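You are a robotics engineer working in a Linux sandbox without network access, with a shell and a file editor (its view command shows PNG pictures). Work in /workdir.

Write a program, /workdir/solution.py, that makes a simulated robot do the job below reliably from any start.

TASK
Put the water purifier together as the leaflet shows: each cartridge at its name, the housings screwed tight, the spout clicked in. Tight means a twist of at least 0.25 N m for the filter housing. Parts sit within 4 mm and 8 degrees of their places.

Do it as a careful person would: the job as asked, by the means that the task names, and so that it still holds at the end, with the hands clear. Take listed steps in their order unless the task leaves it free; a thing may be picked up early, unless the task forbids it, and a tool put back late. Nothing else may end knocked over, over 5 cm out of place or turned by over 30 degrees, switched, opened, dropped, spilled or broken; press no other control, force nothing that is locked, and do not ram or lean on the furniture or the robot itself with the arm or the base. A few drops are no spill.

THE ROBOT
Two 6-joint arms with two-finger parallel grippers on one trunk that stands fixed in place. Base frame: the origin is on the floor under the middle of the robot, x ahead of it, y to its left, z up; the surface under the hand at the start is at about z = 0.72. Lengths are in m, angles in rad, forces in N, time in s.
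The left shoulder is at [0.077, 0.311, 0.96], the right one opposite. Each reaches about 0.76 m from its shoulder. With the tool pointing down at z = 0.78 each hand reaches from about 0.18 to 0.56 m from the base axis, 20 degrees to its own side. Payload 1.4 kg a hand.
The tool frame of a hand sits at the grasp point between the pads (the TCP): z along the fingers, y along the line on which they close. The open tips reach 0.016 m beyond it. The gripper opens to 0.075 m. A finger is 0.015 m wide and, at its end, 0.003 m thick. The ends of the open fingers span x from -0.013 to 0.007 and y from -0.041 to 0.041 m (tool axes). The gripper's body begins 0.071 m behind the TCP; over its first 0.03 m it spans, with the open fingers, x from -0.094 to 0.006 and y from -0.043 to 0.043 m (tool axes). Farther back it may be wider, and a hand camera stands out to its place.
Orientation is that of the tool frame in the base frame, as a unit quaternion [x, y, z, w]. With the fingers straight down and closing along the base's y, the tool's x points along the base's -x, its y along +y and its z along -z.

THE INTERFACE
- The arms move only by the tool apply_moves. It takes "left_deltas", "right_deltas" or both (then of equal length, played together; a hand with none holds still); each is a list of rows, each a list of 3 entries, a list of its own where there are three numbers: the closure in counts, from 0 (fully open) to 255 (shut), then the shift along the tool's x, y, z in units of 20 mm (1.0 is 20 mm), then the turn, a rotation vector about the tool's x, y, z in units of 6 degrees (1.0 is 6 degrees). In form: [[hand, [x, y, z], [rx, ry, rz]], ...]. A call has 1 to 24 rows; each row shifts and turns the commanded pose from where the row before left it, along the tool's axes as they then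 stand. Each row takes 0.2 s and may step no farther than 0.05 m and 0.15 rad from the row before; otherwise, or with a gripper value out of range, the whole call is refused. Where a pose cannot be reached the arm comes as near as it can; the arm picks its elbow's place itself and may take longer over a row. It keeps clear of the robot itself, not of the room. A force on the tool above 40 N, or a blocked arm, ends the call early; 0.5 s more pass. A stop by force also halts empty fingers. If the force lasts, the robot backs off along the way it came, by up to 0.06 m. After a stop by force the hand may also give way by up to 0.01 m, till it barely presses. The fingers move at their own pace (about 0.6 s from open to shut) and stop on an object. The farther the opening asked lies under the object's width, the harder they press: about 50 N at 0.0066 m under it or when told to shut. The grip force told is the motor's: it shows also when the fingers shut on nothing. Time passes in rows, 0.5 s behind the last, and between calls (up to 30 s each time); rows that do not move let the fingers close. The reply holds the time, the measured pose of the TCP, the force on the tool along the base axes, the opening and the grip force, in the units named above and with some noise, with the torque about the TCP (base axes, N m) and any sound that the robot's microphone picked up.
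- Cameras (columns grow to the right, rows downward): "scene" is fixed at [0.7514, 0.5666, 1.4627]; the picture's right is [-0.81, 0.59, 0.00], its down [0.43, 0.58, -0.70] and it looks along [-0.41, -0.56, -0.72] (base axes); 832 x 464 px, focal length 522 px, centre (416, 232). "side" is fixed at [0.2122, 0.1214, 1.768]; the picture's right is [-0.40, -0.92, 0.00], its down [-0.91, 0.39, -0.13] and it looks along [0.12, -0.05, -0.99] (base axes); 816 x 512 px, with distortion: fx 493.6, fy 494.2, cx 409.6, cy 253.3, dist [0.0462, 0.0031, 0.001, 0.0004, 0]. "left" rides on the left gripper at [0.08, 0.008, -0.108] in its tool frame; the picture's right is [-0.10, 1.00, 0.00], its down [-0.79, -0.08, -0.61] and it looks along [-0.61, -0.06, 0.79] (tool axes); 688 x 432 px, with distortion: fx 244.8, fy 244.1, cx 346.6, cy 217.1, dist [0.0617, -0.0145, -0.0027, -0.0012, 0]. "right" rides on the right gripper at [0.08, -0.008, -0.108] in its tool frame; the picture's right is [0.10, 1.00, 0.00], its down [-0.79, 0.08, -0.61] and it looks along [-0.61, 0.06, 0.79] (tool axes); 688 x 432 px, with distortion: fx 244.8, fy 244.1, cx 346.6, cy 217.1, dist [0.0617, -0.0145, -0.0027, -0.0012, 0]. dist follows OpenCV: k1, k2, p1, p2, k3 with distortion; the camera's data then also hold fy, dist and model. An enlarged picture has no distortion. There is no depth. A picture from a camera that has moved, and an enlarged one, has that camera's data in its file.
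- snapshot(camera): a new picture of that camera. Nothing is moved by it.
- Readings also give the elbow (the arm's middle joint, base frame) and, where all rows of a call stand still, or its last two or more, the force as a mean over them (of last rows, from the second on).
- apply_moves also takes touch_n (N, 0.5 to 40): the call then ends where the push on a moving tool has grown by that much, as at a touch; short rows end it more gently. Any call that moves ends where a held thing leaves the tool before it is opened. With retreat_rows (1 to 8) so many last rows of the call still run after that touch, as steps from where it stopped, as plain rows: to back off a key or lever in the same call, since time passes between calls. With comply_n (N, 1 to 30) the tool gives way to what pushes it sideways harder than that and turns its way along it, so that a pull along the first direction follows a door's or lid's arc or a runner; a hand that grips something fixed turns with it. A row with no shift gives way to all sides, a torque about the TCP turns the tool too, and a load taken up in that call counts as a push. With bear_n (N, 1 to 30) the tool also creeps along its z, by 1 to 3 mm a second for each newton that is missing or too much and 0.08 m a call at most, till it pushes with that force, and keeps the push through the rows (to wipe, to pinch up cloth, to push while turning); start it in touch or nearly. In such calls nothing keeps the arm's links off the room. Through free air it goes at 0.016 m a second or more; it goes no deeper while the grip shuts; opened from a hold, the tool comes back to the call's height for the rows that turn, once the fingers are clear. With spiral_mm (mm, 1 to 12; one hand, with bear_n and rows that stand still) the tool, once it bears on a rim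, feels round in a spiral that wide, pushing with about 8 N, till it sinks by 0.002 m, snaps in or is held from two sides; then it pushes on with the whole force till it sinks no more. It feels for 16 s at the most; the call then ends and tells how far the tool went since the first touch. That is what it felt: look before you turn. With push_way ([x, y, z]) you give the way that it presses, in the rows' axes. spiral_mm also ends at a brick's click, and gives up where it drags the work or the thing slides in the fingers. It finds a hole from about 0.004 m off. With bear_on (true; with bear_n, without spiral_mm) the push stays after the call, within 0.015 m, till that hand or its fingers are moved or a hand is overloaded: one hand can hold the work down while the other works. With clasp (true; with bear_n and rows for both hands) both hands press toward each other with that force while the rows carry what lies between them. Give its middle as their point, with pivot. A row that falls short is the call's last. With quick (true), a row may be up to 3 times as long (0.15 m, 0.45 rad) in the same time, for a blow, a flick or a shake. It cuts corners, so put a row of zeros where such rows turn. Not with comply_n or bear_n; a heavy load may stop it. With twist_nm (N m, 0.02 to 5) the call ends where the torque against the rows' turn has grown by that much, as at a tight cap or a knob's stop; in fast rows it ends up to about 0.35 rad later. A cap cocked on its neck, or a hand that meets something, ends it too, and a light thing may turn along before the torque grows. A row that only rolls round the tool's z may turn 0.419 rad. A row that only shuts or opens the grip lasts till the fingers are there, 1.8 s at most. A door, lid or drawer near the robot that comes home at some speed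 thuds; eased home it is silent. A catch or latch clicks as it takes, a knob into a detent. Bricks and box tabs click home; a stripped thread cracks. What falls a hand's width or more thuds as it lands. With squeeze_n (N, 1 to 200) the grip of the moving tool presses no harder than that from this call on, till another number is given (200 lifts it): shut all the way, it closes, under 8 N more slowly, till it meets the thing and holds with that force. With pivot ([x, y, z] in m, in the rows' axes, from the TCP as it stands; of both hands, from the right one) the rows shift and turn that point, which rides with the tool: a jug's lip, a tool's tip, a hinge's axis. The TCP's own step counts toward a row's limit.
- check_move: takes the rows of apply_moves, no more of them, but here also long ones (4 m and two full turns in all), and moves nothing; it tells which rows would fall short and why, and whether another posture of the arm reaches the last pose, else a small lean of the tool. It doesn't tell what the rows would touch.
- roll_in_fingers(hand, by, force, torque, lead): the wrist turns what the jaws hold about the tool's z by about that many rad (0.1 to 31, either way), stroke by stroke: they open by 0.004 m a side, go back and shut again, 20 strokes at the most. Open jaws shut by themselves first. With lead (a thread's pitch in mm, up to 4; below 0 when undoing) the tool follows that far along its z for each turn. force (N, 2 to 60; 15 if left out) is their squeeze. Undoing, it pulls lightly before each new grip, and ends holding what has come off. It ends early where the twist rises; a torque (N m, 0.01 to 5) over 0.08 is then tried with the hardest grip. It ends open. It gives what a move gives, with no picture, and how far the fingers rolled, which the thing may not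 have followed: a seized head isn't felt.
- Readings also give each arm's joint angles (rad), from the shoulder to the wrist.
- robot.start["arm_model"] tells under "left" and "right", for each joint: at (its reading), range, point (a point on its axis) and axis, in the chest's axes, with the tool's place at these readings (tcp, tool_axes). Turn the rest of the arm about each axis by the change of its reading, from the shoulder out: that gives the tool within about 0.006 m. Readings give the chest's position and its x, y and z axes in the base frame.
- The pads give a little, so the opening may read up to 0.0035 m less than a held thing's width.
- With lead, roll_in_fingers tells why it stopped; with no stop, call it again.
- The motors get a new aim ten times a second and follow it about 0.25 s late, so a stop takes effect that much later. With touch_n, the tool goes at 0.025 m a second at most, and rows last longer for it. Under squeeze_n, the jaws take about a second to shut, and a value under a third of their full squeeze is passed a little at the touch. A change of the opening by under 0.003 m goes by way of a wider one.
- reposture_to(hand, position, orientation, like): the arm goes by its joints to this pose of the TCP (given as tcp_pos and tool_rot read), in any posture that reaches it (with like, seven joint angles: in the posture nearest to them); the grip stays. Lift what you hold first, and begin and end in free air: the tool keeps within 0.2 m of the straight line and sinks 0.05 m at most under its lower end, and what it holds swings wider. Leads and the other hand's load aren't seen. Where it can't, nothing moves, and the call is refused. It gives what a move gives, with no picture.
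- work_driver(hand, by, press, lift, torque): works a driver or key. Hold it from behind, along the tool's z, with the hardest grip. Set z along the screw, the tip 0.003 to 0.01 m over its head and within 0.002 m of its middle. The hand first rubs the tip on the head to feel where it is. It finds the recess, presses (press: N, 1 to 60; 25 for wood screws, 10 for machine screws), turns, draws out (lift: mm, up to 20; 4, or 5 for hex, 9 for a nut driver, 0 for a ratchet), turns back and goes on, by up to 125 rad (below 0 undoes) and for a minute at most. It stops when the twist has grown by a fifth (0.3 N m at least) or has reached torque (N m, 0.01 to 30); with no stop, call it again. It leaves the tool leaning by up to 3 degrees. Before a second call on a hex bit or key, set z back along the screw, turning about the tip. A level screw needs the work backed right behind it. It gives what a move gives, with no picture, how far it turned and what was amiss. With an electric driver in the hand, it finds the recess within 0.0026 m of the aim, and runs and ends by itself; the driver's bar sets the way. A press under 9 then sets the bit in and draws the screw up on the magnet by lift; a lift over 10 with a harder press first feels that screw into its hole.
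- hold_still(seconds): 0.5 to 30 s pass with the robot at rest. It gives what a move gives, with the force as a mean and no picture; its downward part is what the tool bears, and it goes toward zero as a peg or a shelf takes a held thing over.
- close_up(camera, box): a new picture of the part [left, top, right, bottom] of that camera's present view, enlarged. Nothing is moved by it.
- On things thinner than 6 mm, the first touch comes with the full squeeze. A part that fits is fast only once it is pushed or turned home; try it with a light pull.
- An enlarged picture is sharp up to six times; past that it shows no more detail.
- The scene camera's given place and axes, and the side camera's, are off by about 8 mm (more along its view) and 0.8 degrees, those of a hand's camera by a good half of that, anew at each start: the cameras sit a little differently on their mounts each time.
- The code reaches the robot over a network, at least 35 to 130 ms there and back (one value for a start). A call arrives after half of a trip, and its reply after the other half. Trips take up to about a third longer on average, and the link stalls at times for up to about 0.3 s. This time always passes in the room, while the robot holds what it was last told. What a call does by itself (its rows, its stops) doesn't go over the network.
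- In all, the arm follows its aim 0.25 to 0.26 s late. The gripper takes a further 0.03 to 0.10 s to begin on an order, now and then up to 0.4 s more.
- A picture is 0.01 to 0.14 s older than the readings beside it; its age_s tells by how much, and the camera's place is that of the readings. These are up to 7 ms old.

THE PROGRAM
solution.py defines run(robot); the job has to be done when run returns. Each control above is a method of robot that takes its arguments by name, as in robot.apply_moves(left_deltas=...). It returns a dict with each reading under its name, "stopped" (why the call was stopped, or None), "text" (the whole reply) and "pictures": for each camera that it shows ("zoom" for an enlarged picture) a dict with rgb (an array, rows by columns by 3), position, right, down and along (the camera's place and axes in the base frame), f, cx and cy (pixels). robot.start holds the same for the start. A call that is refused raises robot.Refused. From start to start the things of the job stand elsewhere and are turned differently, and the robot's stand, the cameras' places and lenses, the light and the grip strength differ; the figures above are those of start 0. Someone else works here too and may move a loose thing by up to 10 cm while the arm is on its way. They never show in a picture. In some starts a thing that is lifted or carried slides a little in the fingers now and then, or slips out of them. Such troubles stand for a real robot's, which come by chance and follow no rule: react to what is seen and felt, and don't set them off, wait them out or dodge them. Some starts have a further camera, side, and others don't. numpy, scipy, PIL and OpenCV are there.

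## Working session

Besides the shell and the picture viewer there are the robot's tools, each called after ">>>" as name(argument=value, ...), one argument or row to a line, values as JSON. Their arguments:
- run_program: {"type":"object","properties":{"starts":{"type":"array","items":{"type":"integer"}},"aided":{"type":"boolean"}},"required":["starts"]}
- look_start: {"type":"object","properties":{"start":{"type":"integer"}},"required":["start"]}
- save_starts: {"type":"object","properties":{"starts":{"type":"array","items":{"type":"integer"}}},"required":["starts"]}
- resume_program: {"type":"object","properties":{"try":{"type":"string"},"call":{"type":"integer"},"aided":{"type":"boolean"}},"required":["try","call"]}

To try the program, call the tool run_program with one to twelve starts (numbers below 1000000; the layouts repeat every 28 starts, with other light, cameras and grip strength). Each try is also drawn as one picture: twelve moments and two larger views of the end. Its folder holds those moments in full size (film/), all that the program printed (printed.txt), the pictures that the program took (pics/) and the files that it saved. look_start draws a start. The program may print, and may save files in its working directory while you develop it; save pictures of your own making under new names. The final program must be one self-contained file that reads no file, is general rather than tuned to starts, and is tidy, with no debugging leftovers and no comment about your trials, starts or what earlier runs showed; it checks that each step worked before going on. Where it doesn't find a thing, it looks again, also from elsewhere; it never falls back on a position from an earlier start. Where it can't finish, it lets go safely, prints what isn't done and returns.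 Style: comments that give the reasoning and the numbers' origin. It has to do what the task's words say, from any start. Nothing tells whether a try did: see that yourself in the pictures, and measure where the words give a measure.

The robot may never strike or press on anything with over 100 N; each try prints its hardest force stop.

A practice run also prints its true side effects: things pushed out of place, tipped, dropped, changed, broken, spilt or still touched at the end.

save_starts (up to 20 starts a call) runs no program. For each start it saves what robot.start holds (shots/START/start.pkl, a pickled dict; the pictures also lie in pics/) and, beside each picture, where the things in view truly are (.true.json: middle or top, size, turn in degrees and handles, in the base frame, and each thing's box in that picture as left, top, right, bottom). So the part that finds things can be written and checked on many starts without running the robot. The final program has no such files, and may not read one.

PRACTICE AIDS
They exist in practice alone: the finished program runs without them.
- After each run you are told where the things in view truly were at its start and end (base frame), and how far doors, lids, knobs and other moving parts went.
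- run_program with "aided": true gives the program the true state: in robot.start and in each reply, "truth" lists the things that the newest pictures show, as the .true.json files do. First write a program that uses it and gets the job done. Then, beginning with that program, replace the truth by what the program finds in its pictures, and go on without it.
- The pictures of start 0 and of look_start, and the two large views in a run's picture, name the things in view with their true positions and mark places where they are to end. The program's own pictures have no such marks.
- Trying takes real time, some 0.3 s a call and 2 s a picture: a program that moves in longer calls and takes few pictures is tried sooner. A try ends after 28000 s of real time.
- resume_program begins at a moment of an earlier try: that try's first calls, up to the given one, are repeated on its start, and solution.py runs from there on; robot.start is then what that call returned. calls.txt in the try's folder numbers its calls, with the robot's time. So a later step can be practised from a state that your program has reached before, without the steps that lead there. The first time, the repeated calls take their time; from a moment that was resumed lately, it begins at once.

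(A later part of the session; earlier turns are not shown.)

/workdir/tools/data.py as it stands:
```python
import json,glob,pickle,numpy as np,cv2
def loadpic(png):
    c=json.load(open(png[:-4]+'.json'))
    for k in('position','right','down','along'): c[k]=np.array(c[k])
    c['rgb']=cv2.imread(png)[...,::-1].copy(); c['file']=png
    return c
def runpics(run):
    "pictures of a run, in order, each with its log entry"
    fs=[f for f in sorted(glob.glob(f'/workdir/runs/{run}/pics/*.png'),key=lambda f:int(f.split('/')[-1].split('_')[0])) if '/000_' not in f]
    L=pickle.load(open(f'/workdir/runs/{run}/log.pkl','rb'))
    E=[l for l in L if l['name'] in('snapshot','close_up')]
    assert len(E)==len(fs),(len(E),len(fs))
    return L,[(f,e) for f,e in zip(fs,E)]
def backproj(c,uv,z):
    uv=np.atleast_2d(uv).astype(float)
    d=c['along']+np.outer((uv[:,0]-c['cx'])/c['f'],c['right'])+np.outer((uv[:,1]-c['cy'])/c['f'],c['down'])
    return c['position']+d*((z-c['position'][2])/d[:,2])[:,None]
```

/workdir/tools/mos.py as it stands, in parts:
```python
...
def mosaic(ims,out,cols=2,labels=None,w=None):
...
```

View /workdir/view/a.png

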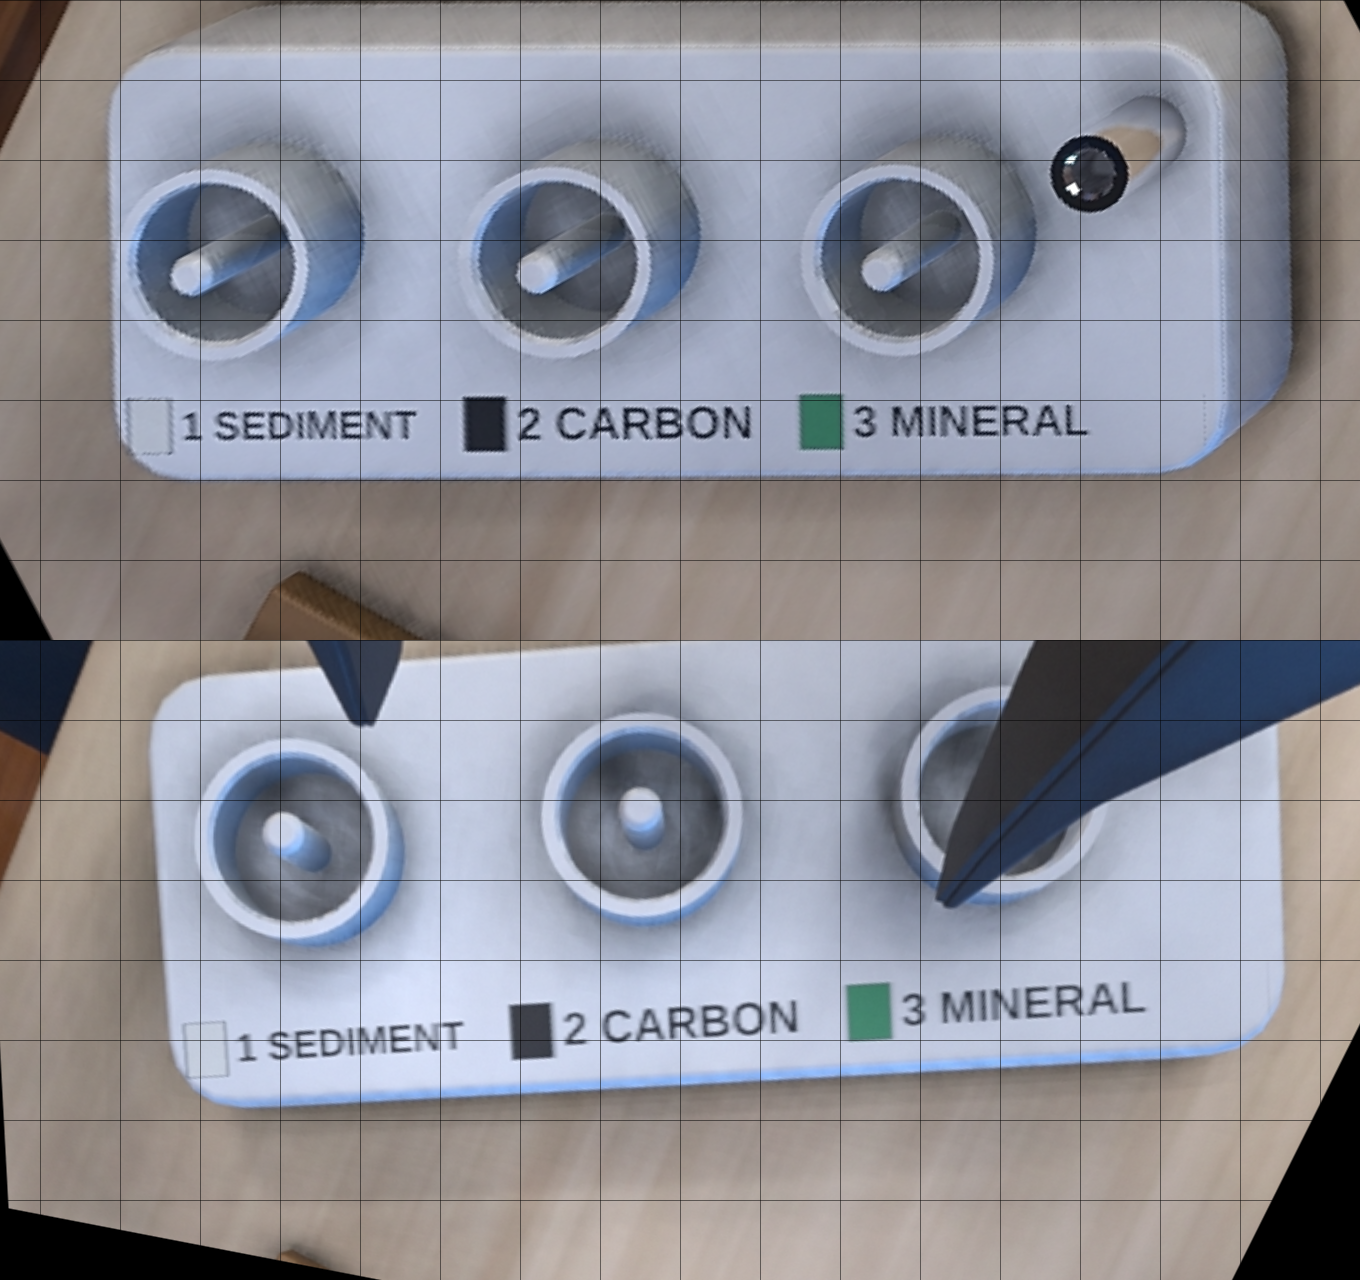

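```bash
cd /workdir; cat > tools/efit.py <<'E'
"offline edge fitting with free geometry"
import numpy as np,cv2
from scipy.optimize import least_squares
from scipy.spatial.transform import Rotation as Rot
def rv(v): return Rot.from_rotvec(v).as_matrix()
def lg(R): return Rot.from_matrix(R).as_rotvec()
def undist(c):
    if 'dist' not in c: return c
    K=np.array([[c['f'],0,c['cx']],[0,c['fy'],c['cy']],[0,0,1]]); K2=K.copy(); K2[1,1]=c['f']
    c=dict(c); c['rgb']=cv2.undistort(c['rgb'],K,np.array(c['dist'],float),None,K2); del c['dist']; return c
def camR(c):
    R=np.stack([c['right'],c['down'],c['along']],1); u,_,v=np.linalg.svd(R); return u@v
def pix(c,X): return np.stack([c['cx']-.5+c['f']*X[...,0]/X[...,2],c['cy']-.5+c['f']*X[...,1]/X[...,2]],-1)
def prep(c,s=0.7):
    im=np.log(c['rgb'].astype(np.float32)+12); return cv2.GaussianBlur(im,(0,0),s)
def search(im,u,n,pol,R,valid=None):
    "pol: (N,3) expected colour step along n; zero rows take any step"
    st=max(.5,R/12); s=np.arange(-R-st,R+st*1.01,st); t=np.stack([-n[:,1],n[:,0]],1)
    pr=0
    for k in(-1.2,0,1.2):
        P=(u[:,None]+s[None,:,None]*n[:,None]+k*t[:,None]).astype(np.float32)
        pr=pr+cv2.remap(im,P[...,0],P[...,1],cv2.INTER_LINEAR,borderMode=cv2.BORDER_REPLICATE)/3
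    g=(pr[:,2:]-pr[:,:-2])/(2*st); s=s[1:-1]
    sc=np.where((np.abs(pol).sum(1)>0)[:,None],np.einsum('nsc,nc->ns',g,pol),np.linalg.norm(g,axis=2))
    pk=np.zeros_like(sc,bool); pk[:,1:-1]=(sc[:,1:-1]>=sc[:,2:])&(sc[:,1:-1]>sc[:,:-2])&(sc[:,1:-1]>0.008)
    w=np.where(pk,np.sqrt(np.minimum(np.maximum(sc,0),.25))*np.exp(-.5*(s/(R*.7))**2),0)
    i=np.clip(w.argmax(1),1,len(s)-2); r=np.arange(len(u)); a,b,d=sc[r,i-1],sc[r,i],sc[r,i+1]
    off=s[i]+st*np.clip(.5*(a-d)/np.minimum(a-2*b+d,-1e-9),-1,1)
    H,W=im.shape[:2]; ok=(w.max(1)>0)&(u[:,0]>3)&(u[:,0]<W-4)&(u[:,1]>3)&(u[:,1]<H-4)
    return off,ok,b
def circle(c,r,n,a0=0,a1=2*np.pi):
    a=a0+(np.arange(n)+.5)/n*(a1-a0); N=np.stack([np.cos(a),np.sin(a),0*a],1); return np.asarray(c)+r*N,N
def imnormal(c,R,t,X,T,N):
    Xc=X@R.T+t; u=pix(c,Xc); d=pix(c,Xc+1e-4*T@R.T)-u; n=np.stack([d[:,1],-d[:,0]],1); n/=np.linalg.norm(n,axis=1)[:,None]+1e-12
    e=pix(c,Xc+1e-4*N@R.T)-u; n*=np.sign((n*e).sum(1))[:,None]; return u,n
E
cat > tools/basefit.py <<'E'
from efit import *
LUM=np.ones(3)/3**.5; WOOD=np.array([.5,-.1,-.85])
G=dict(H=.028,x0=-.015,pitch=.085,yn=.006,ro=.023,ri=.019,hn=.042,sx=-.0457,sy=-.041,sw=.0053,sh=.0068,gx=.0393,rho=.002,rc=.015,L=.14,W=.055,hp=.05,rp=.0042)
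def base_model(g,eye):
    X=[];T=[];N=[];P=[];K=[]
    def add(x,n,pol,k,t=None):
        X.append(x);N.append(n);T.append(np.cross([0,0,1.],n) if t is None else t);P.append(np.tile(pol,(len(x),1)));K.append(np.full(len(x),k))
    for i in(-1,0,1):
        c=[g['x0']+i*g['pitch'],g['yn'],g['hn']]
        add(*circle(c,g['ro'],40),-LUM,0); add(*circle(c,g['ri'],40),LUM,1)
        add(*circle([c[0],c[1],g['hp']],g['rp'],10),-LUM,4)
    s=np.linspace(-.7,.7,6)
    for x in(g['sx'],g['gx']):
        for d in(-1,1):
            add(np.stack([x+d*g['sw']+0*s,g['sy']+s*g['sh'],g['H']+0*s],1),np.tile([d,0,0.],(6,1)),LUM,2)
            add(np.stack([x+s*g['sw'],g['sy']+d*g['sh']+0*s,g['H']+0*s],1),np.tile([0,d,0.],(6,1)),LUM,2)
    o=[];n=[];L,W,rc=g['L'],g['W'],g['rc']
    for d in(-1,1):
        s=np.linspace(-1,1,40)*(L-rc); o.append(np.stack([s,d*W+0*s,0*s],1)); n.append(np.tile([0,d,0.],(40,1)))
        s=np.linspace(-1,1,16)*(W-rc); o.append(np.stack([d*L+0*s,s,0*s],1)); n.append(np.tile([d,0,0.],(16,1)))
    for k,(a,b) in enumerate([(1,1),(-1,1),(-1,-1),(1,-1)]):
        x,m=circle([a*(L-rc),b*(W-rc),0],rc,5,k*np.pi/2,(k+1)*np.pi/2); o.append(x); n.append(m)
    o=np.vstack(o);n=np.vstack(n); c=o-n*g['rho']+[0,0,g['H']-g['rho']]
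    v=eye-c; a=(v*n).sum(1); b=v[:,2]; m=(n*b[:,None]-np.outer(a,[0,0,1]))/np.hypot(a,b)[:,None]
    add(c+g['rho']*m,n,WOOD,3); vis=np.r_[np.ones(sum(map(len,X[:-1])),bool),a<0]
    return np.vstack(X),np.vstack(T),np.vstack(N),np.vstack(P),np.concatenate(K),vis
def measure(c,im,R,t,g,rad,model=base_model):
    X,T,N,P,K,vis=model(g,-R.T@t); u,n=imnormal(c,R,t,X,T,N)
    off,ok,st=search(im,u,n,P,rad); ok&=vis
    if 'mask' in c:
        ui=np.clip(u.round().astype(int),0,[im.shape[1]-1,im.shape[0]-1]); ok&=~c['mask'][ui[:,1],ui[:,0]]
    return u+off[:,None]*n,n,ok,K
def resid(c,R,t,g,m,model=base_model):
    X=model(g,-R.T@t)[0]; e,n,ok,K=m
    return ((pix(c,X@R.T+t)-e)*n).sum(1)[ok]
def fitpose(c,R,t,g,rads=(12,8,5,3,2),model=base_model):
    for rad in rads:
        im=prep(c,max(.7,rad/6)); m=measure(c,im,R,t,g,rad,model)
        x=least_squares(lambda x:np.r_[resid(c,R@rv(x[:3]),t+x[3:],g,m,model),x*[5,5,5,20,20,20]],np.zeros(6),loss='cauchy',f_scale=max(.4,rad/5),max_nfev=15).x
        R,t=R@rv(x[:3]),t+x[3:]
    r=resid(c,R,t,g,m,model); return R,t,(np.abs(r)<.7).sum(),m
def draw(c,R,t,g,m=None,model=base_model,sc=1):
    im=cv2.resize(c['rgb'][...,::-1],None,fx=sc,fy=sc,interpolation=cv2.INTER_CUBIC).copy(); X,T,N,P,K,vis=model(g,-R.T@t)
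    for i,p in enumerate((pix(c,X@R.T+t)+.5)*sc-.5):
        if vis[i] and np.abs(p).max()<1e4: cv2.circle(im,tuple((p*8).round().astype(int)),8,(0,0,255) if m is None or m[2][i] else (255,0,255),-1,cv2.LINE_AA,3)
    return im
def fingermask(c):
    "gripper region for an open hand, generous"
    H,W=c['rgb'].shape[:2]; v=c['rgb'].astype(float); dark=(v[...,0]<80)&(v[...,1]<110)
    dark=cv2.morphologyEx(dark.astype(np.uint8),cv2.MORPH_OPEN,np.ones((3,3)))
    n,l=cv2.connectedComponents(dark); keep=np.isin(l,[k for k in np.unique(l[-1]) if k])
    return cv2.dilate(keep.astype(np.uint8),np.ones((9,9)))>0
def coarse(c,o,yaw,g):
    "brute force over shifts of the prediction, by edge score"
    Rc=camR(c); R=Rc.T@rv([0,0,yaw]); t=Rc.T@(o-c['position']); im=prep(c,c['f']/t[2]*.0012)
    gx=cv2.Sobel(im,cv2.CV_32F,1,0)/8; gy=cv2.Sobel(im,cv2.CV_32F,0,1)/8; best=[]
    H,W=im.shape[:2]
    for dy in np.radians([-6,-3,0,3,6]):
      for sc in(.93,.965,1,1.035,1.07):
        R2=R@rv([0,0,dy]); X,T,N,P,K,vis=base_model(g,-R.T@t); u,n=imnormal(c,R2,t*sc,X[vis],T[vis],N[vis]); P=P[vis]
        k=c['f']/t[2]*.0012; s=np.arange(-26,27)*k; S=np.stack(np.meshgrid(s,s),-1).reshape(-1,2)
        U=(u[None]+S[:,None]).astype(np.float32)
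        a=cv2.remap(gx,U[...,0],U[...,1],cv2.INTER_NEAREST); b=cv2.remap(gy,U[...,0],U[...,1],cv2.INTER_NEAREST)
        e=np.tanh((((a*n[:,0,None]+b*n[:,1,None])*P).sum(2))*k/.06).sum(1); i=e.argmax()
        best.append((e[i],dy,sc,S[i]))
    e,dy,sc,S=max(best,key=lambda b:b[0]); t=t*sc
    return R@rv([0,0,dy]),t+np.r_[S*t[2]/c['f'],0]
E
cat > tools/g1.py <<'E'
from data import *; from basefit import *; from mos import mosaic
import pickle
L,ps=runpics('006_start0'); V=[]
o=np.array([.357,-.06,.72]); yaw=np.radians(26)
for f in [f for f,e in ps if 'zoom' in f][:9]+['/workdir/runs/002_start0/pics/007_zoom.png']:
    c=loadpic(f); c['mask']=fingermask(c) if '006_' in f else np.zeros(c['rgb'].shape[:2],bool)
    R,t=coarse(c,o,yaw,G); R,t,n,m=fitpose(c,R,t,G,(16,12,8,5,3)); print(f,n); V.append([c,R,t,m])
mosaic([draw(c,R,t,G,m) for c,R,t,m in V],'/workdir/view/a.png',3,w=600)
pickle.dump(V,open('/workdir/view/V.pkl','wb'))
E
cd tools; time python3 g1.py
```

```text
/workdir/runs/006_start0/pics/009_zoom.png 164
/workdir/runs/006_start0/pics/039_zoom.png 58
/workdir/runs/006_start0/pics/043_zoom.png 24
/workdir/runs/006_start0/pics/046_zoom.png 74
/workdir/runs/006_start0/pics/047_zoom.png 181
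/workdir/runs/006_start0/pics/050_zoom.png 68
/workdir/runs/006_start0/pics/054_zoom.png 153
/workdir/runs/006_start0/pics/057_zoom.png 153
/workdir/runs/006_start0/pics/063_zoom.png 235
/workdir/runs/002_start0/pics/007_zoom.png 223
real	1m7.986s
user	1m5.748s
sys	0m6.892s
```

View /workdir/view/a.png

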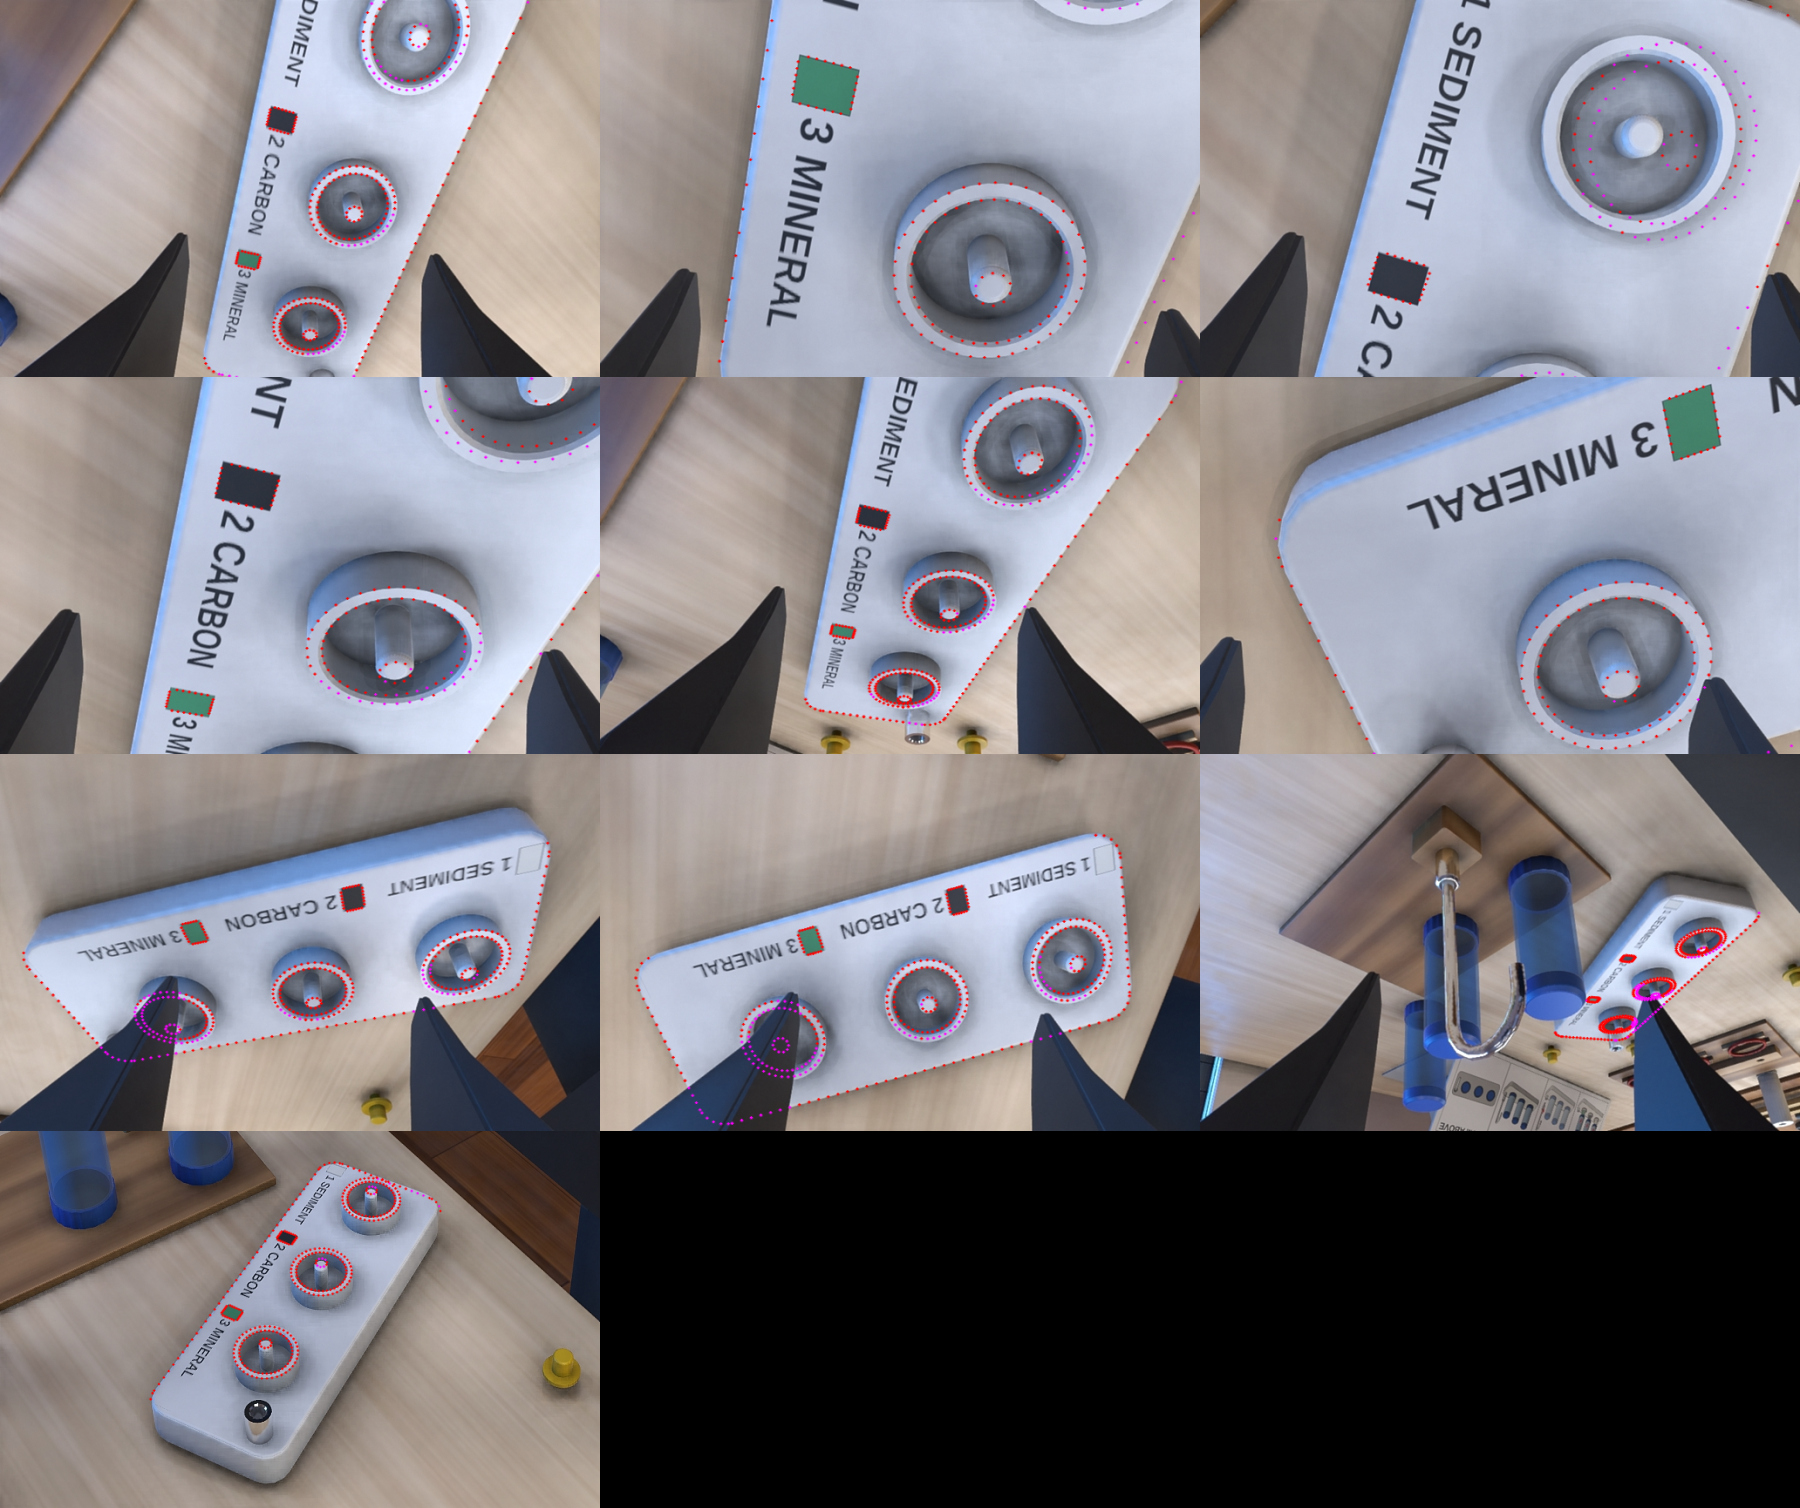

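```bash
cd /workdir/tools; export OMP_NUM_THREADS=1; python3 - <<'E'
import re
s=open('basefit.py').read()
s=s.replace("u,n=imnormal(c,R2,t*sc,X[vis],T[vis],N[vis]); P=P[vis]","vis=vis&(np.arange(len(X))%3==0)&(K!=4); u,n=imnormal(c,R2,t*sc,X[vis],T[vis],N[vis]); P=P[vis]")
s=s.replace("e=np.tanh((((a*n[:,0,None]+b*n[:,1,None])*P).sum(2))*k/.06).sum(1)","e=np.clip((np.einsum('snc,nc->sn',a,(n[:,0,None]*P).astype('f4'))+np.einsum('snc,nc->sn',b,(n[:,1,None]*P).astype('f4')))*float(k/.06),-1,1).sum(1)")
open('basefit.py','w').write(s)
E
cat > g2.py <<'E'
from data import *; from basefit import *; from mos import mosaic
import pickle
from scipy.sparse import lil_matrix
V=pickle.load(open('/workdir/view/V.pkl','rb')); del V[2]
o=np.array([.405,-.059,.72]); yaw=np.radians(-93.4)
for run in('005_start7','005_start63'):
  L,ps=runpics(run)
  for f in [f for f,e in ps if 'zoom' in f]:
    c=loadpic(f); c['mask']=fingermask(c)
    R,t=coarse(c,o,yaw,G); R,t,n,m=fitpose(c,R,t,G,(12,8,5,3)); print(f,n)
    if n>120: V.append([c,R,t,m])
keys=[k for k in G if k not in('L','W','H')]; g=dict(G)
for rad in(4,3,2,2):
    M=[measure(c,prep(c),R,t,g,rad) for c,R,t,_ in V]
    # Schur: eliminate the poses
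    for it in range(3):
        A=np.zeros((len(keys),)*2); b=np.zeros(len(keys)); keep=[]
        for v,m in zip(V,M):
            c,R,t,_=v; r=resid(c,R,t,g,m); w=1/np.sqrt(1+(r/.5)**2)
            Jp=np.stack([(resid(c,R@rv(e[:3]),t+e[3:],g,m)-r)/1e-6 for e in np.eye(6)*1e-6],1)*w[:,None]
            Jg=np.stack([(resid(c,R,t,{**g,k:g[k]+1e-6},m)-r)/1e-6 for k in keys],1)*w[:,None]; r=r*w
            Pi=np.linalg.pinv(Jp); Q=Jg-Jp@(Pi@Jg); A+=Q.T@Q; b+=Q.T@r; keep.append((Pi,Jg,r))
        d=-np.linalg.solve(A+np.eye(len(keys))*1e4,b); g.update({k:g[k]+x for k,x in zip(keys,d)})
        for v,(Pi,Jg,r) in zip(V,keep):
            x=-Pi@(r+Jg@d); v[1]=v[1]@rv(x[:3]); v[2]=v[2]+x[3:]
    print({k:round(float(x*1e3),2) for k,x in g.items()})
for v,m in zip(V,M):
    r=resid(*v[:3],g,m); K=m[3][m[2]]; print(len(r),[ '%.2f/%.2f'%(np.median(r[K==k]),np.median(np.abs(r[K==k]))) for k in range(5) if (K==k).any()])
pickle.dump((V,g),open('/workdir/view/V2.pkl','wb'))
E
time python3 g2.py
```

```text
/workdir/runs/005_start7/pics/007_zoom.png 177
/workdir/runs/005_start7/pics/010_zoom.png 161
/workdir/runs/005_start7/pics/023_zoom.png 191
/workdir/runs/005_start7/pics/026_zoom.png 272
/workdir/runs/005_start7/pics/041_zoom.png 234
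/workdir/runs/005_start7/pics/049_zoom.png 215
/workdir/runs/005_start7/pics/053_zoom.png 166
/workdir/runs/005_start7/pics/065_zoom.png 241
/workdir/runs/005_start7/pics/069_zoom.png 289
/workdir/runs/005_start7/pics/084_zoom.png 241
/workdir/runs/005_start63/pics/007_zoom.png 193
/workdir/runs/005_start63/pics/010_zoom.png 179
/workdir/runs/005_start63/pics/023_zoom.png 193
/workdir/runs/005_start63/pics/026_zoom.png 262
/workdir/runs/005_start63/pics/041_zoom.png 231
/workdir/runs/005_start63/pics/049_zoom.png 204
/workdir/runs/005_start63/pics/053_zoom.png 166
/workdir/runs/005_start63/pics/065_zoom.png 245
/workdir/runs/005_start63/pics/069_zoom.png 287
/workdir/runs/005_start63/pics/084_zoom.png 243
{'H': 28.0, 'x0': -14.12, 'pitch': 84.15, 'yn': 7.69, 'ro': 23.5, 'ri': 19.35, 'hn': 41.29, 'sx': -45.14, 'sy': -40.21, 'sw': 5.16, 'sh': 6.86, 'gx': 38.96, 'rho': 3.11, 'rc': 18.63, 'L': 140.0, 'W': 55.0, 'hp': 47.74, 'rp': 4.37}
{'H': 28.0, 'x0': -14.06, 'pitch': 84.01, 'yn': 7.89, 'ro': 23.57, 'ri': 19.34, 'hn': 41.16, 'sx': -45.15, 'sy': -40.08, 'sw': 5.14, 'sh': 6.86, 'gx': 38.9, 'rho': 3.38, 'rc': 18.8, 'L': 140.0, 'W': 55.0, 'hp': 46.48, 'rp': 4.9}
{'H': 28.0, 'x0': -14.07, 'pitch': 83.99, 'yn': 7.91, 'ro': 23.58, 'ri': 19.33, 'hn': 41.13, 'sx': -45.17, 'sy': -40.06, 'sw': 5.12, 'sh': 6.86, 'gx': 38.85, 'rho': 3.47, 'rc': 18.8, 'L': 140.0, 'W': 55.0, 'hp': 46.36, 'rp': 5.0}
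{'H': 28.0, 'x0': -14.07, 'pitch': 83.98, 'yn': 7.91, 'ro': 23.58, 'ri': 19.33, 'hn': 41.13, 'sx': -45.17, 'sy': -40.06, 'sw': 5.11, 'sh': 6.86, 'gx': 38.84, 'rho': 3.49, 'rc': 18.8, 'L': 140.0, 'W': 55.0, 'hp': 46.33, 'rp': 5.01}
372 ['-0.16/0.33', '0.09/0.29', '-0.06/0.25', '-0.07/0.12', '0.04/0.22']
140 ['0.16/0.93', '-0.11/0.19', '-0.15/0.31', '0.12/0.20', '-0.03/0.19']
148 ['-0.56/1.05', '-0.03/0.17', '-0.24/0.24', '-0.09/0.10', '-0.52/0.56']
375 ['-0.04/0.69', '0.19/0.42', '-0.09/0.13', '0.00/0.12', '-0.11/0.24']
117 ['-0.21/0.35', '0.28/0.39', '-0.07/0.09', '-0.16/0.56', '-0.29/0.34']
337 ['0.03/0.67', '0.08/0.38', '0.08/0.15', '0.02/0.08', '-0.14/0.20']
330 ['-0.15/0.26', '0.05/0.18', '-0.01/0.17', '0.06/0.08', '0.06/0.11']
301 ['0.06/0.25', '0.15/0.24', '0.10/0.18', '0.09/0.11', '-0.04/0.17']
382 ['0.27/0.73', '0.03/0.31', '-0.04/0.20', '-0.06/0.10', '0.09/0.10']
344 ['-0.04/0.11', '0.17/0.34', '0.17/0.19', '-0.07/0.11', '-0.12/0.21']
316 ['-0.07/0.20', '0.27/0.42', '0.11/0.19', '-0.04/0.07', '-0.07/0.20']
388 ['-0.09/0.13', '0.17/0.30', '0.12/0.31', '-0.05/0.10', '0.02/0.18']
376 ['-0.02/0.22', '0.27/0.27', '0.38/0.38', '-0.08/0.13', '-0.11/0.11']
383 ['0.10/0.21', '0.12/0.33', '0.27/0.31', '-0.07/0.10', '-0.06/0.12']
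384 ['0.03/0.20', '-0.09/0.24', '-0.05/0.07', '-0.00/0.05', '0.13/0.14']
351 ['-0.05/0.35', '0.01/0.31', '-0.07/0.08', '0.01/0.08', '0.08/0.09']
398 ['-0.05/0.20', '-0.00/0.26', '-0.03/0.11', '0.07/0.08', '0.19/0.22']
363 ['0.15/0.39', '0.11/0.28', '0.04/0.10', '-0.01/0.07', '-0.03/0.20']
408 ['-0.00/0.42', '0.03/0.32', '-0.09/0.11', '0.04/0.06', '0.13/0.16']
338 ['0.03/0.14', '-0.08/0.26', '0.00/0.13', '-0.01/0.07', '0.02/0.08']
305 ['-0.04/0.26', '0.01/0.32', '-0.06/0.12', '-0.01/0.06', '0.04/0.09']
391 ['-0.07/0.21', '-0.03/0.20', '-0.05/0.20', '0.02/0.07', '0.13/0.16']
373 ['0.28/0.41', '0.06/0.22', '0.13/0.18', '-0.00/0.07', '-0.05/0.15']
367 ['0.04/0.25', '0.07/0.31', '0.01/0.18', '-0.04/0.07', '-0.02/0.11']
387 ['-0.02/0.25', '0.00/0.27', '0.02/0.10', '-0.03/0.07', '0.03/0.14']
342 ['-0.06/0.39', '0.04/0.30', '0.09/0.14', '-0.03/0.10', '0.02/0.12']
381 ['-0.06/0.24', '-0.05/0.26', '0.06/0.09', '0.07/0.09', '0.13/0.16']
362 ['0.09/0.39', '0.23/0.35', '0.14/0.18', '-0.03/0.05', '-0.10/0.25']
415 ['-0.08/0.40', '0.07/0.31', '0.03/0.09', '0.05/0.07', '0.01/0.15']
real	1m1.067s
user	1m1.274s
sys	0m1.579s
```

```bash
cd /workdir/tools; export OMP_NUM_THREADS=1; sed -i 's/^G=dict.*/G=dict(H=.030,x0=-.014,pitch=.084,yn=.008,ro=.02355,ri=.0193,hn=.0431,sx=-.04515,sy=-.04,sw=.0051,sh=.00685,gx=.03885,rho=.0035,rc=.0188,L=.14,W=.055,hp=.0483,rp=.005)/' basefit.py
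cat > g3.py <<'E'
from data import *; from basefit import *
import pickle,sys
sys.path.insert(0,'../exp'); import lib1
out={}
for run in sys.argv[2:]:
  L,ps=runpics(run); T=[t for t in L[0]['res']['truth'] if t['name']=='purifier base'][0]
  o=np.array(T['centre'][:2]+[.72]); yaw=np.radians(T['yaw']); out[run]=[]
  for f,e in ps:
    if 'zoom' in f: continue
    c=undist(loadpic(f)); c['mask']=fingermask(c); h=e['args']['camera']
    try: R,t=coarse(c,o,yaw,G); R,t,n,m=fitpose(c,R,t,G,(6,4,3,2,2))
    except Exception as x: continue
    Rw=rv([0,0,yaw])@R.T; pw=o-Rw@t; Rc=camR(c)
    tcp=np.array(e['state'][h+'_tcp_pos']); tw=pw+Rw@Rc.T@(tcp-c['position'])
    q=np.array(e['state'][h+'_joint angles'])[lib1.IDX]
    print(f[-13:],n,q.round(2),'rot',np.degrees(lg(Rw@Rc.T)).round(2),'tcp',((tw-tcp)*1e3).round(1))
    out[run].append(dict(h=h,n=n,R=R,t=t,Rc=Rc,pc=c['position'],q=q,o=o,yaw=yaw,state=e['state'],f=f))
pickle.dump(out,open(sys.argv[1],'wb'))
E
(python3 g3.py ../view/E1.pkl 005_start7 006_start0 > ../view/o1.txt &  python3 g3.py ../view/E2.pkl 005_start35 005_start63 > ../view/o2.txt; wait); cat ../view/o1.txt; head -30 ../view/o2.txt
```

```text
003_right.png 354 [0.6  0.4  1.34 1.39 1.58 0.02] rot [ 1.93 -1.12 -0.56] tcp [-1.2  4.2 -1.9]
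006_right.png 336 [0.61 0.58 1.34 1.2  1.58 0.01] rot [ 1.42 -0.89 -0.63] tcp [-2.6  4.7 -1.2]
009_right.png 299 [0.61 0.73 1.34 1.09 1.58 0.01] rot [ 1.27 -0.97 -0.61] tcp [-3.8  4.5 -1.4]
012_right.png 370 [ 0.61  0.64  1.34  1.17  1.58 -0.68] rot [ 1.36 -0.63 -0.62] tcp [-4.3  2.6 -1.7]
015_right.png 370 [ 0.61  0.64  1.34  1.18  1.58 -1.38] rot [ 1.19 -0.84 -0.63] tcp [-5.2 -1.3 -1.8]
017_right.png 331 [0.61 0.64 1.34 1.2  1.58 0.68] rot [ 1.14 -1.07 -0.19] tcp [-0.9  7.1 -1.8]
020_right.png 371 [0.61 0.64 1.34 1.2  1.58 1.38] rot [ 0.91 -0.98 -0.26] tcp [ 3.   5.9 -1. ]
022_right.png 373 [0.58 0.94 0.83 1.51 1.53 0.73] rot [ 1.21 -1.44 -0.53] tcp [ 1.  8. -3.]
025_right.png 295 [1.07 0.28 1.91 0.82 2.08 1.13] rot [ 1.55 -0.86  0.02] tcp [-4.3  6.8 -2.7]
029_right.png 322 [0.49 0.09 2.1  0.61 1.39 0.63] rot [ 1.1  -1.23 -0.27] tcp [-0.6  5.   3.1]
031_right.png 317 [0.88 0.86 0.94 1.48 1.87 1.05] rot [ 2.03 -1.34 -0.44] tcp [-0.5  9.3 -5.7]
033_right.png 48 [1.58 0.04 2.17 0.96 2.24 1.67] rot [ 0.94 -1.2  -6.28] tcp [  6.2  40.7 -16.2]
036_right.png 357 [0.52 0.56 1.4  0.97 1.61 0.65] rot [ 1.26 -1.21 -0.38] tcp [-0.1  6.6  0.9]
038_right.png 222 [0.83 0.24 2.   0.76 1.64 0.92] rot [ 1.42 -1.24  0.02] tcp [-2.3  5.2 -1.1]
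040_right.png 339 [0.65 0.35 1.77 0.81 1.64 0.78] rot [ 1.39 -1.33 -0.31] tcp [-0.9  6.3  0.9]
/046_left.png 371 [0.76 0.64 0.97 1.5  1.56 0.01] rot [-1.22  0.44 -2.44] tcp [ 1.3  0.6 -3.4]
/048_left.png 376 [0.76 0.82 0.96 1.37 1.56 0.02] rot [-0.99  0.77 -2.46] tcp [-0.2  2.6 -3.5]
/052_left.png 332 [0.76 0.98 0.87 1.3  1.56 0.02] rot [-1.07  0.8  -2.59] tcp [-0.2  3.7 -3.9]
/055_left.png 346 [0.76 0.89 0.92 1.33 1.56 0.7 ] rot [-1.1   0.25 -2.48] tcp [-2.2  1.6 -4.4]
/057_left.png 331 [0.76 0.89 0.92 1.33 1.56 1.4 ] rot [-0.92  0.12 -2.49] tcp [-4.4 -0.2 -4. ]
/060_left.png 414 [ 0.76  0.89  0.92  1.37  1.56 -0.67] rot [-0.86  1.28 -2.3 ] tcp [ 4.2  2.4 -5.3]
/062_left.png 304 [ 0.76  0.89  0.92  1.37  1.56 -1.37] rot [-0.68  1.16 -2.27] tcp [ 4.7 -1.  -6. ]
/064_left.png 390 [ 0.77  1.01  0.64  1.5   1.59 -1.13] rot [-0.92  0.93 -2.4 ] tcp [ 6.4 -0.5 -4.7]
/068_left.png 317 [ 0.26  0.75  1.24  1.22  0.95 -1.62] rot [-1.72 -1.96 -1.9 ] tcp [ 5.9  1.9 -1. ]
/071_left.png 403 [ 0.63  0.16  2.06  0.47  1.42 -1.17] rot [ 0.18 -0.19 -3.17] tcp [ 3.7  0.3 -0.8]
/073_left.png 364 [ 0.52  0.94  0.74  1.47  1.28 -1.38] rot [-1.6  -0.79 -2.5 ] tcp [ 6.4 -2.7 -3.3]
/076_left.png 267 [-0.1   0.52  1.72  1.02  0.8  -2.03] rot [-1.03 -2.55 -1.47] tcp [5.4 3.1 2. ]
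/078_left.png 313 [ 0.87  0.49  1.57  0.7   1.49 -0.97] rot [ 0.18  0.01 -3.27] tcp [ 4.1 -0.5 -3.3]
/080_left.png 341 [ 0.5   0.4   1.91  0.57  1.42 -1.3 ] rot [-0.4  -0.16 -2.86] tcp [ 3.3  0.7 -1.5]
/083_left.png 396 [ 0.7   0.4   1.8   0.58  1.44 -1.14] rot [-0.19 -0.13 -3.12] tcp [ 3.8  0.  -1.7]
008_right.png 421 [ 0.68  0.52  1.57  1.05  1.57 -0.01] rot [-3.25  3.41 -3.29] tcp [  6.3 -15.1  -1.9]
038_right.png 279 [ 0.65  0.89  1.09  1.14  1.57 -0.  ] rot [-2.69  3.29 -2.83] tcp [  6.6 -12.5  -2.6]
042_right.png 331 [0.73 0.85 1.29 1.38 1.56 0.01] rot [-3.96  2.42 -2.98] tcp [  9.2 -14.3   2.7]
045_right.png 149 [0.69 0.15 2.21 0.48 1.59 0.01] rot [-2.07  5.25  0.02] tcp [  6.1 -23.6  -6.3]
049_right.png 355 [ 0.67  1.02  0.85  1.24  1.57 -0.98] rot [-3.78  3.16 -3.39] tcp [  3.2 -16.2  -6. ]
053_right.png 302 [ 0.52  0.36  1.84  0.85  1.35 -1.22] rot [-3.47  4.8  -3.07] tcp [ -1.3 -12.6  -4.9]
056_right.png 332 [ 0.86  0.73  1.26  1.31  1.73 -0.87] rot [-3.51  1.57 -2.86] tcp [  9.4 -15.3  -0.8]
062_right.png 179 [-0.97 -0.26  1.97  1.48  1.16 -1.67] rot [ 3.99  3.39 -3.43] tcp [ 4.4 20.   1.4]
067_right.png 140 [ 0.2   0.2   1.88  0.56  1.55 -0.02] rot [ 0.43  5.55 -3.3 ] tcp [ -0.   -7.4 -11.5]
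/071_left.png 168 [0.16 0.39 1.97 0.81 1.57 0.01] rot [0.34 1.95 0.52] tcp [3.1 2.8 3.2]
/075_left.png 122 [0.16 0.81 1.36 1.26 1.57 0.  ] rot [0.62 0.97 0.28] tcp [ 9.2 -0.3  1.5]
/078_left.png 156 [ 0.16 -0.18  2.64  0.29  1.58 -0.01] rot [0.08 2.67 0.71] tcp [-5.3  5.2  0.4]
/083_left.png 96 [0.84 0.28 2.17 0.67 1.56 0.  ] rot [2.47 0.82 1.12] tcp [-1.7 11.6  6.5]
/086_left.png 205 [ 0.85 -0.05  2.48  0.46  1.57  0.  ] rot [2.04 1.2  1.41] tcp [-1.4 10.9  2.9]
/091_left.png 0 [-0.11 -0.44  2.48  0.51  2.09  0.  ] rot [ 0. -0.  6.] tcp [-30.6 -22.   20.5]
/094_left.png 0 [-0.14 -0.44  2.49  0.7   1.72  0.17] rot [-1.43  1.7  -0.5 ] tcp [ 19.1 -19.4 -60.8]
003_right.png 370 [0.6  0.39 1.34 1.39 1.58 0.01] rot [ 0.75 -1.23 -2.12] tcp [-6.5 -9.2  7. ]
006_right.png 329 [0.61 0.58 1.35 1.2  1.58 0.01] rot [ 0.49 -0.97 -2.1 ] tcp [ -6.5 -10.2   7.3]
009_right.png 291 [0.61 0.73 1.34 1.09 1.58 0.02] rot [ 0.38 -0.91 -2.12] tcp [ -6.8 -10.9   7.4]
012_right.png 408 [ 0.61  0.63  1.35  1.17  1.58 -0.68] rot [ 0.52 -1.18 -2.12] tcp [  2.5 -11.1   7. ]
015_right.png 318 [ 0.61  0.63  1.35  1.17  1.58 -1.38] rot [ 1.   -1.63 -2.22] tcp [ 9.3 -7.9  7.7]
017_right.png 269 [0.62 0.64 1.34 1.2  1.58 0.68] rot [ 0.3  -0.56 -1.65] tcp [-13.3  -1.2   7.6]
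020_right.png 320 [0.61 0.64 1.34 1.2  1.58 1.38] rot [ 0.79 -0.35 -1.67] tcp [-12.7   7.    8.2]
022_right.png 387 [0.58 0.94 0.83 1.51 1.53 0.73] rot [ 0.52 -0.9  -1.92] tcp [-10.1  -0.3   8.1]
025_right.png 327 [1.07 0.29 1.91 0.83 2.07 1.14] rot [ 1.09 -0.35 -1.72] tcp [-19.8   1.2   0.5]
029_right.png 307 [0.5  0.09 2.1  0.6  1.4  0.64] rot [ 0.54 -0.45 -1.67] tcp [-14.9  -5.5   5.4]
031_right.png 355 [0.88 0.85 0.95 1.48 1.87 1.05] rot [ 1.5  -0.95 -2.14] tcp [-13.3   4.8   3.7]
033_right.png 0 [1.56 0.05 2.16 0.96 2.24 1.65] rot [ 0.  0. -3.] tcp [-16.4  11.8  -8.3]
036_right.png 398 [0.52 0.56 1.39 0.98 1.61 0.66] rot [ 0.62 -0.64 -1.87] tcp [-14.4  -2.9   5.9]
038_right.png 216 [0.83 0.23 2.   0.77 1.64 0.93] rot [ 0.69 -0.52 -1.8 ] tcp [-15.6  -1.2   5.5]
040_right.png 370 [0.65 0.35 1.76 0.82 1.64 0.78] rot [ 0.73 -0.7  -1.8 ] tcp [-15.5  -2.1   6.2]
/046_left.png 366 [0.77 0.66 0.94 1.5  1.56 0.02] rot [-0.77  0.48 -3.92] tcp [ 2.6 -3.8 -1.8]
/048_left.png 379 [0.77 0.84 0.94 1.37 1.56 0.02] rot [-0.69  0.78 -4.11] tcp [ 0.6 -1.8 -2.4]
/052_left.png 343 [0.77 1.   0.83 1.32 1.56 0.02] rot [-0.71  0.85 -4.17] tcp [ 0.2 -1.2 -2.9]
/055_left.png 290 [0.77 0.9  0.9  1.34 1.56 0.7 ] rot [-0.8   0.55 -4.19] tcp [ 0.8 -1.8 -3.8]
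/057_left.png 316 [0.77 0.9  0.89 1.35 1.56 1.4 ] rot [-0.78  0.73 -4.15] tcp [ 0.1 -0.6 -3. ]
/060_left.png 416 [ 0.76  0.91  0.88  1.4   1.56 -0.68] rot [-0.56  1.1  -3.88] tcp [ 1.5 -1.9 -4.2]
/062_left.png 329 [ 0.76  0.91  0.88  1.39  1.56 -1.37] rot [-0.67  0.54 -3.87] tcp [-0.4 -2.  -4.5]
/064_left.png 393 [ 0.78  1.01  0.63  1.51  1.58 -1.18] rot [-0.78  0.41 -3.91] tcp [ 1.7 -2.9 -4. ]
/068_left.png 306 [ 0.26  0.79  1.14  1.28  0.94 -1.69] rot [-1.72 -3.14 -3.08] tcp [5.7 1.  3.7]
/071_left.png 403 [ 0.6   0.17  2.05  0.48  1.37 -1.24] rot [ 0.29 -0.97 -4.41] tcp [ 0.2 -1.4  0.2]
/073_left.png 359 [ 0.53  0.95  0.73  1.49  1.27 -1.43] rot [-1.51 -1.11 -3.88] tcp [ 1.7 -4.1 -1.2]
/076_left.png 246 [-0.05  0.59  1.62  1.05  0.82 -2.04] rot [-0.95 -3.67 -2.73] tcp [5.2 2.9 6.5]
/078_left.png 309 [ 0.89  0.53  1.53  0.72  1.5  -1.01] rot [ 0.32 -0.53 -4.51] tcp [-0.7 -1.1 -2.3]
/080_left.png 344 [ 0.52  0.45  1.86  0.59  1.42 -1.35] rot [-0.18 -0.6  -4.16] tcp [ 0.9 -1.  -0.6]
/083_left.png 395 [ 0.72  0.45  1.74  0.62  1.44 -1.18] rot [-0.01 -0.61 -4.47] tcp [-0.5 -2.  -1.2]
```

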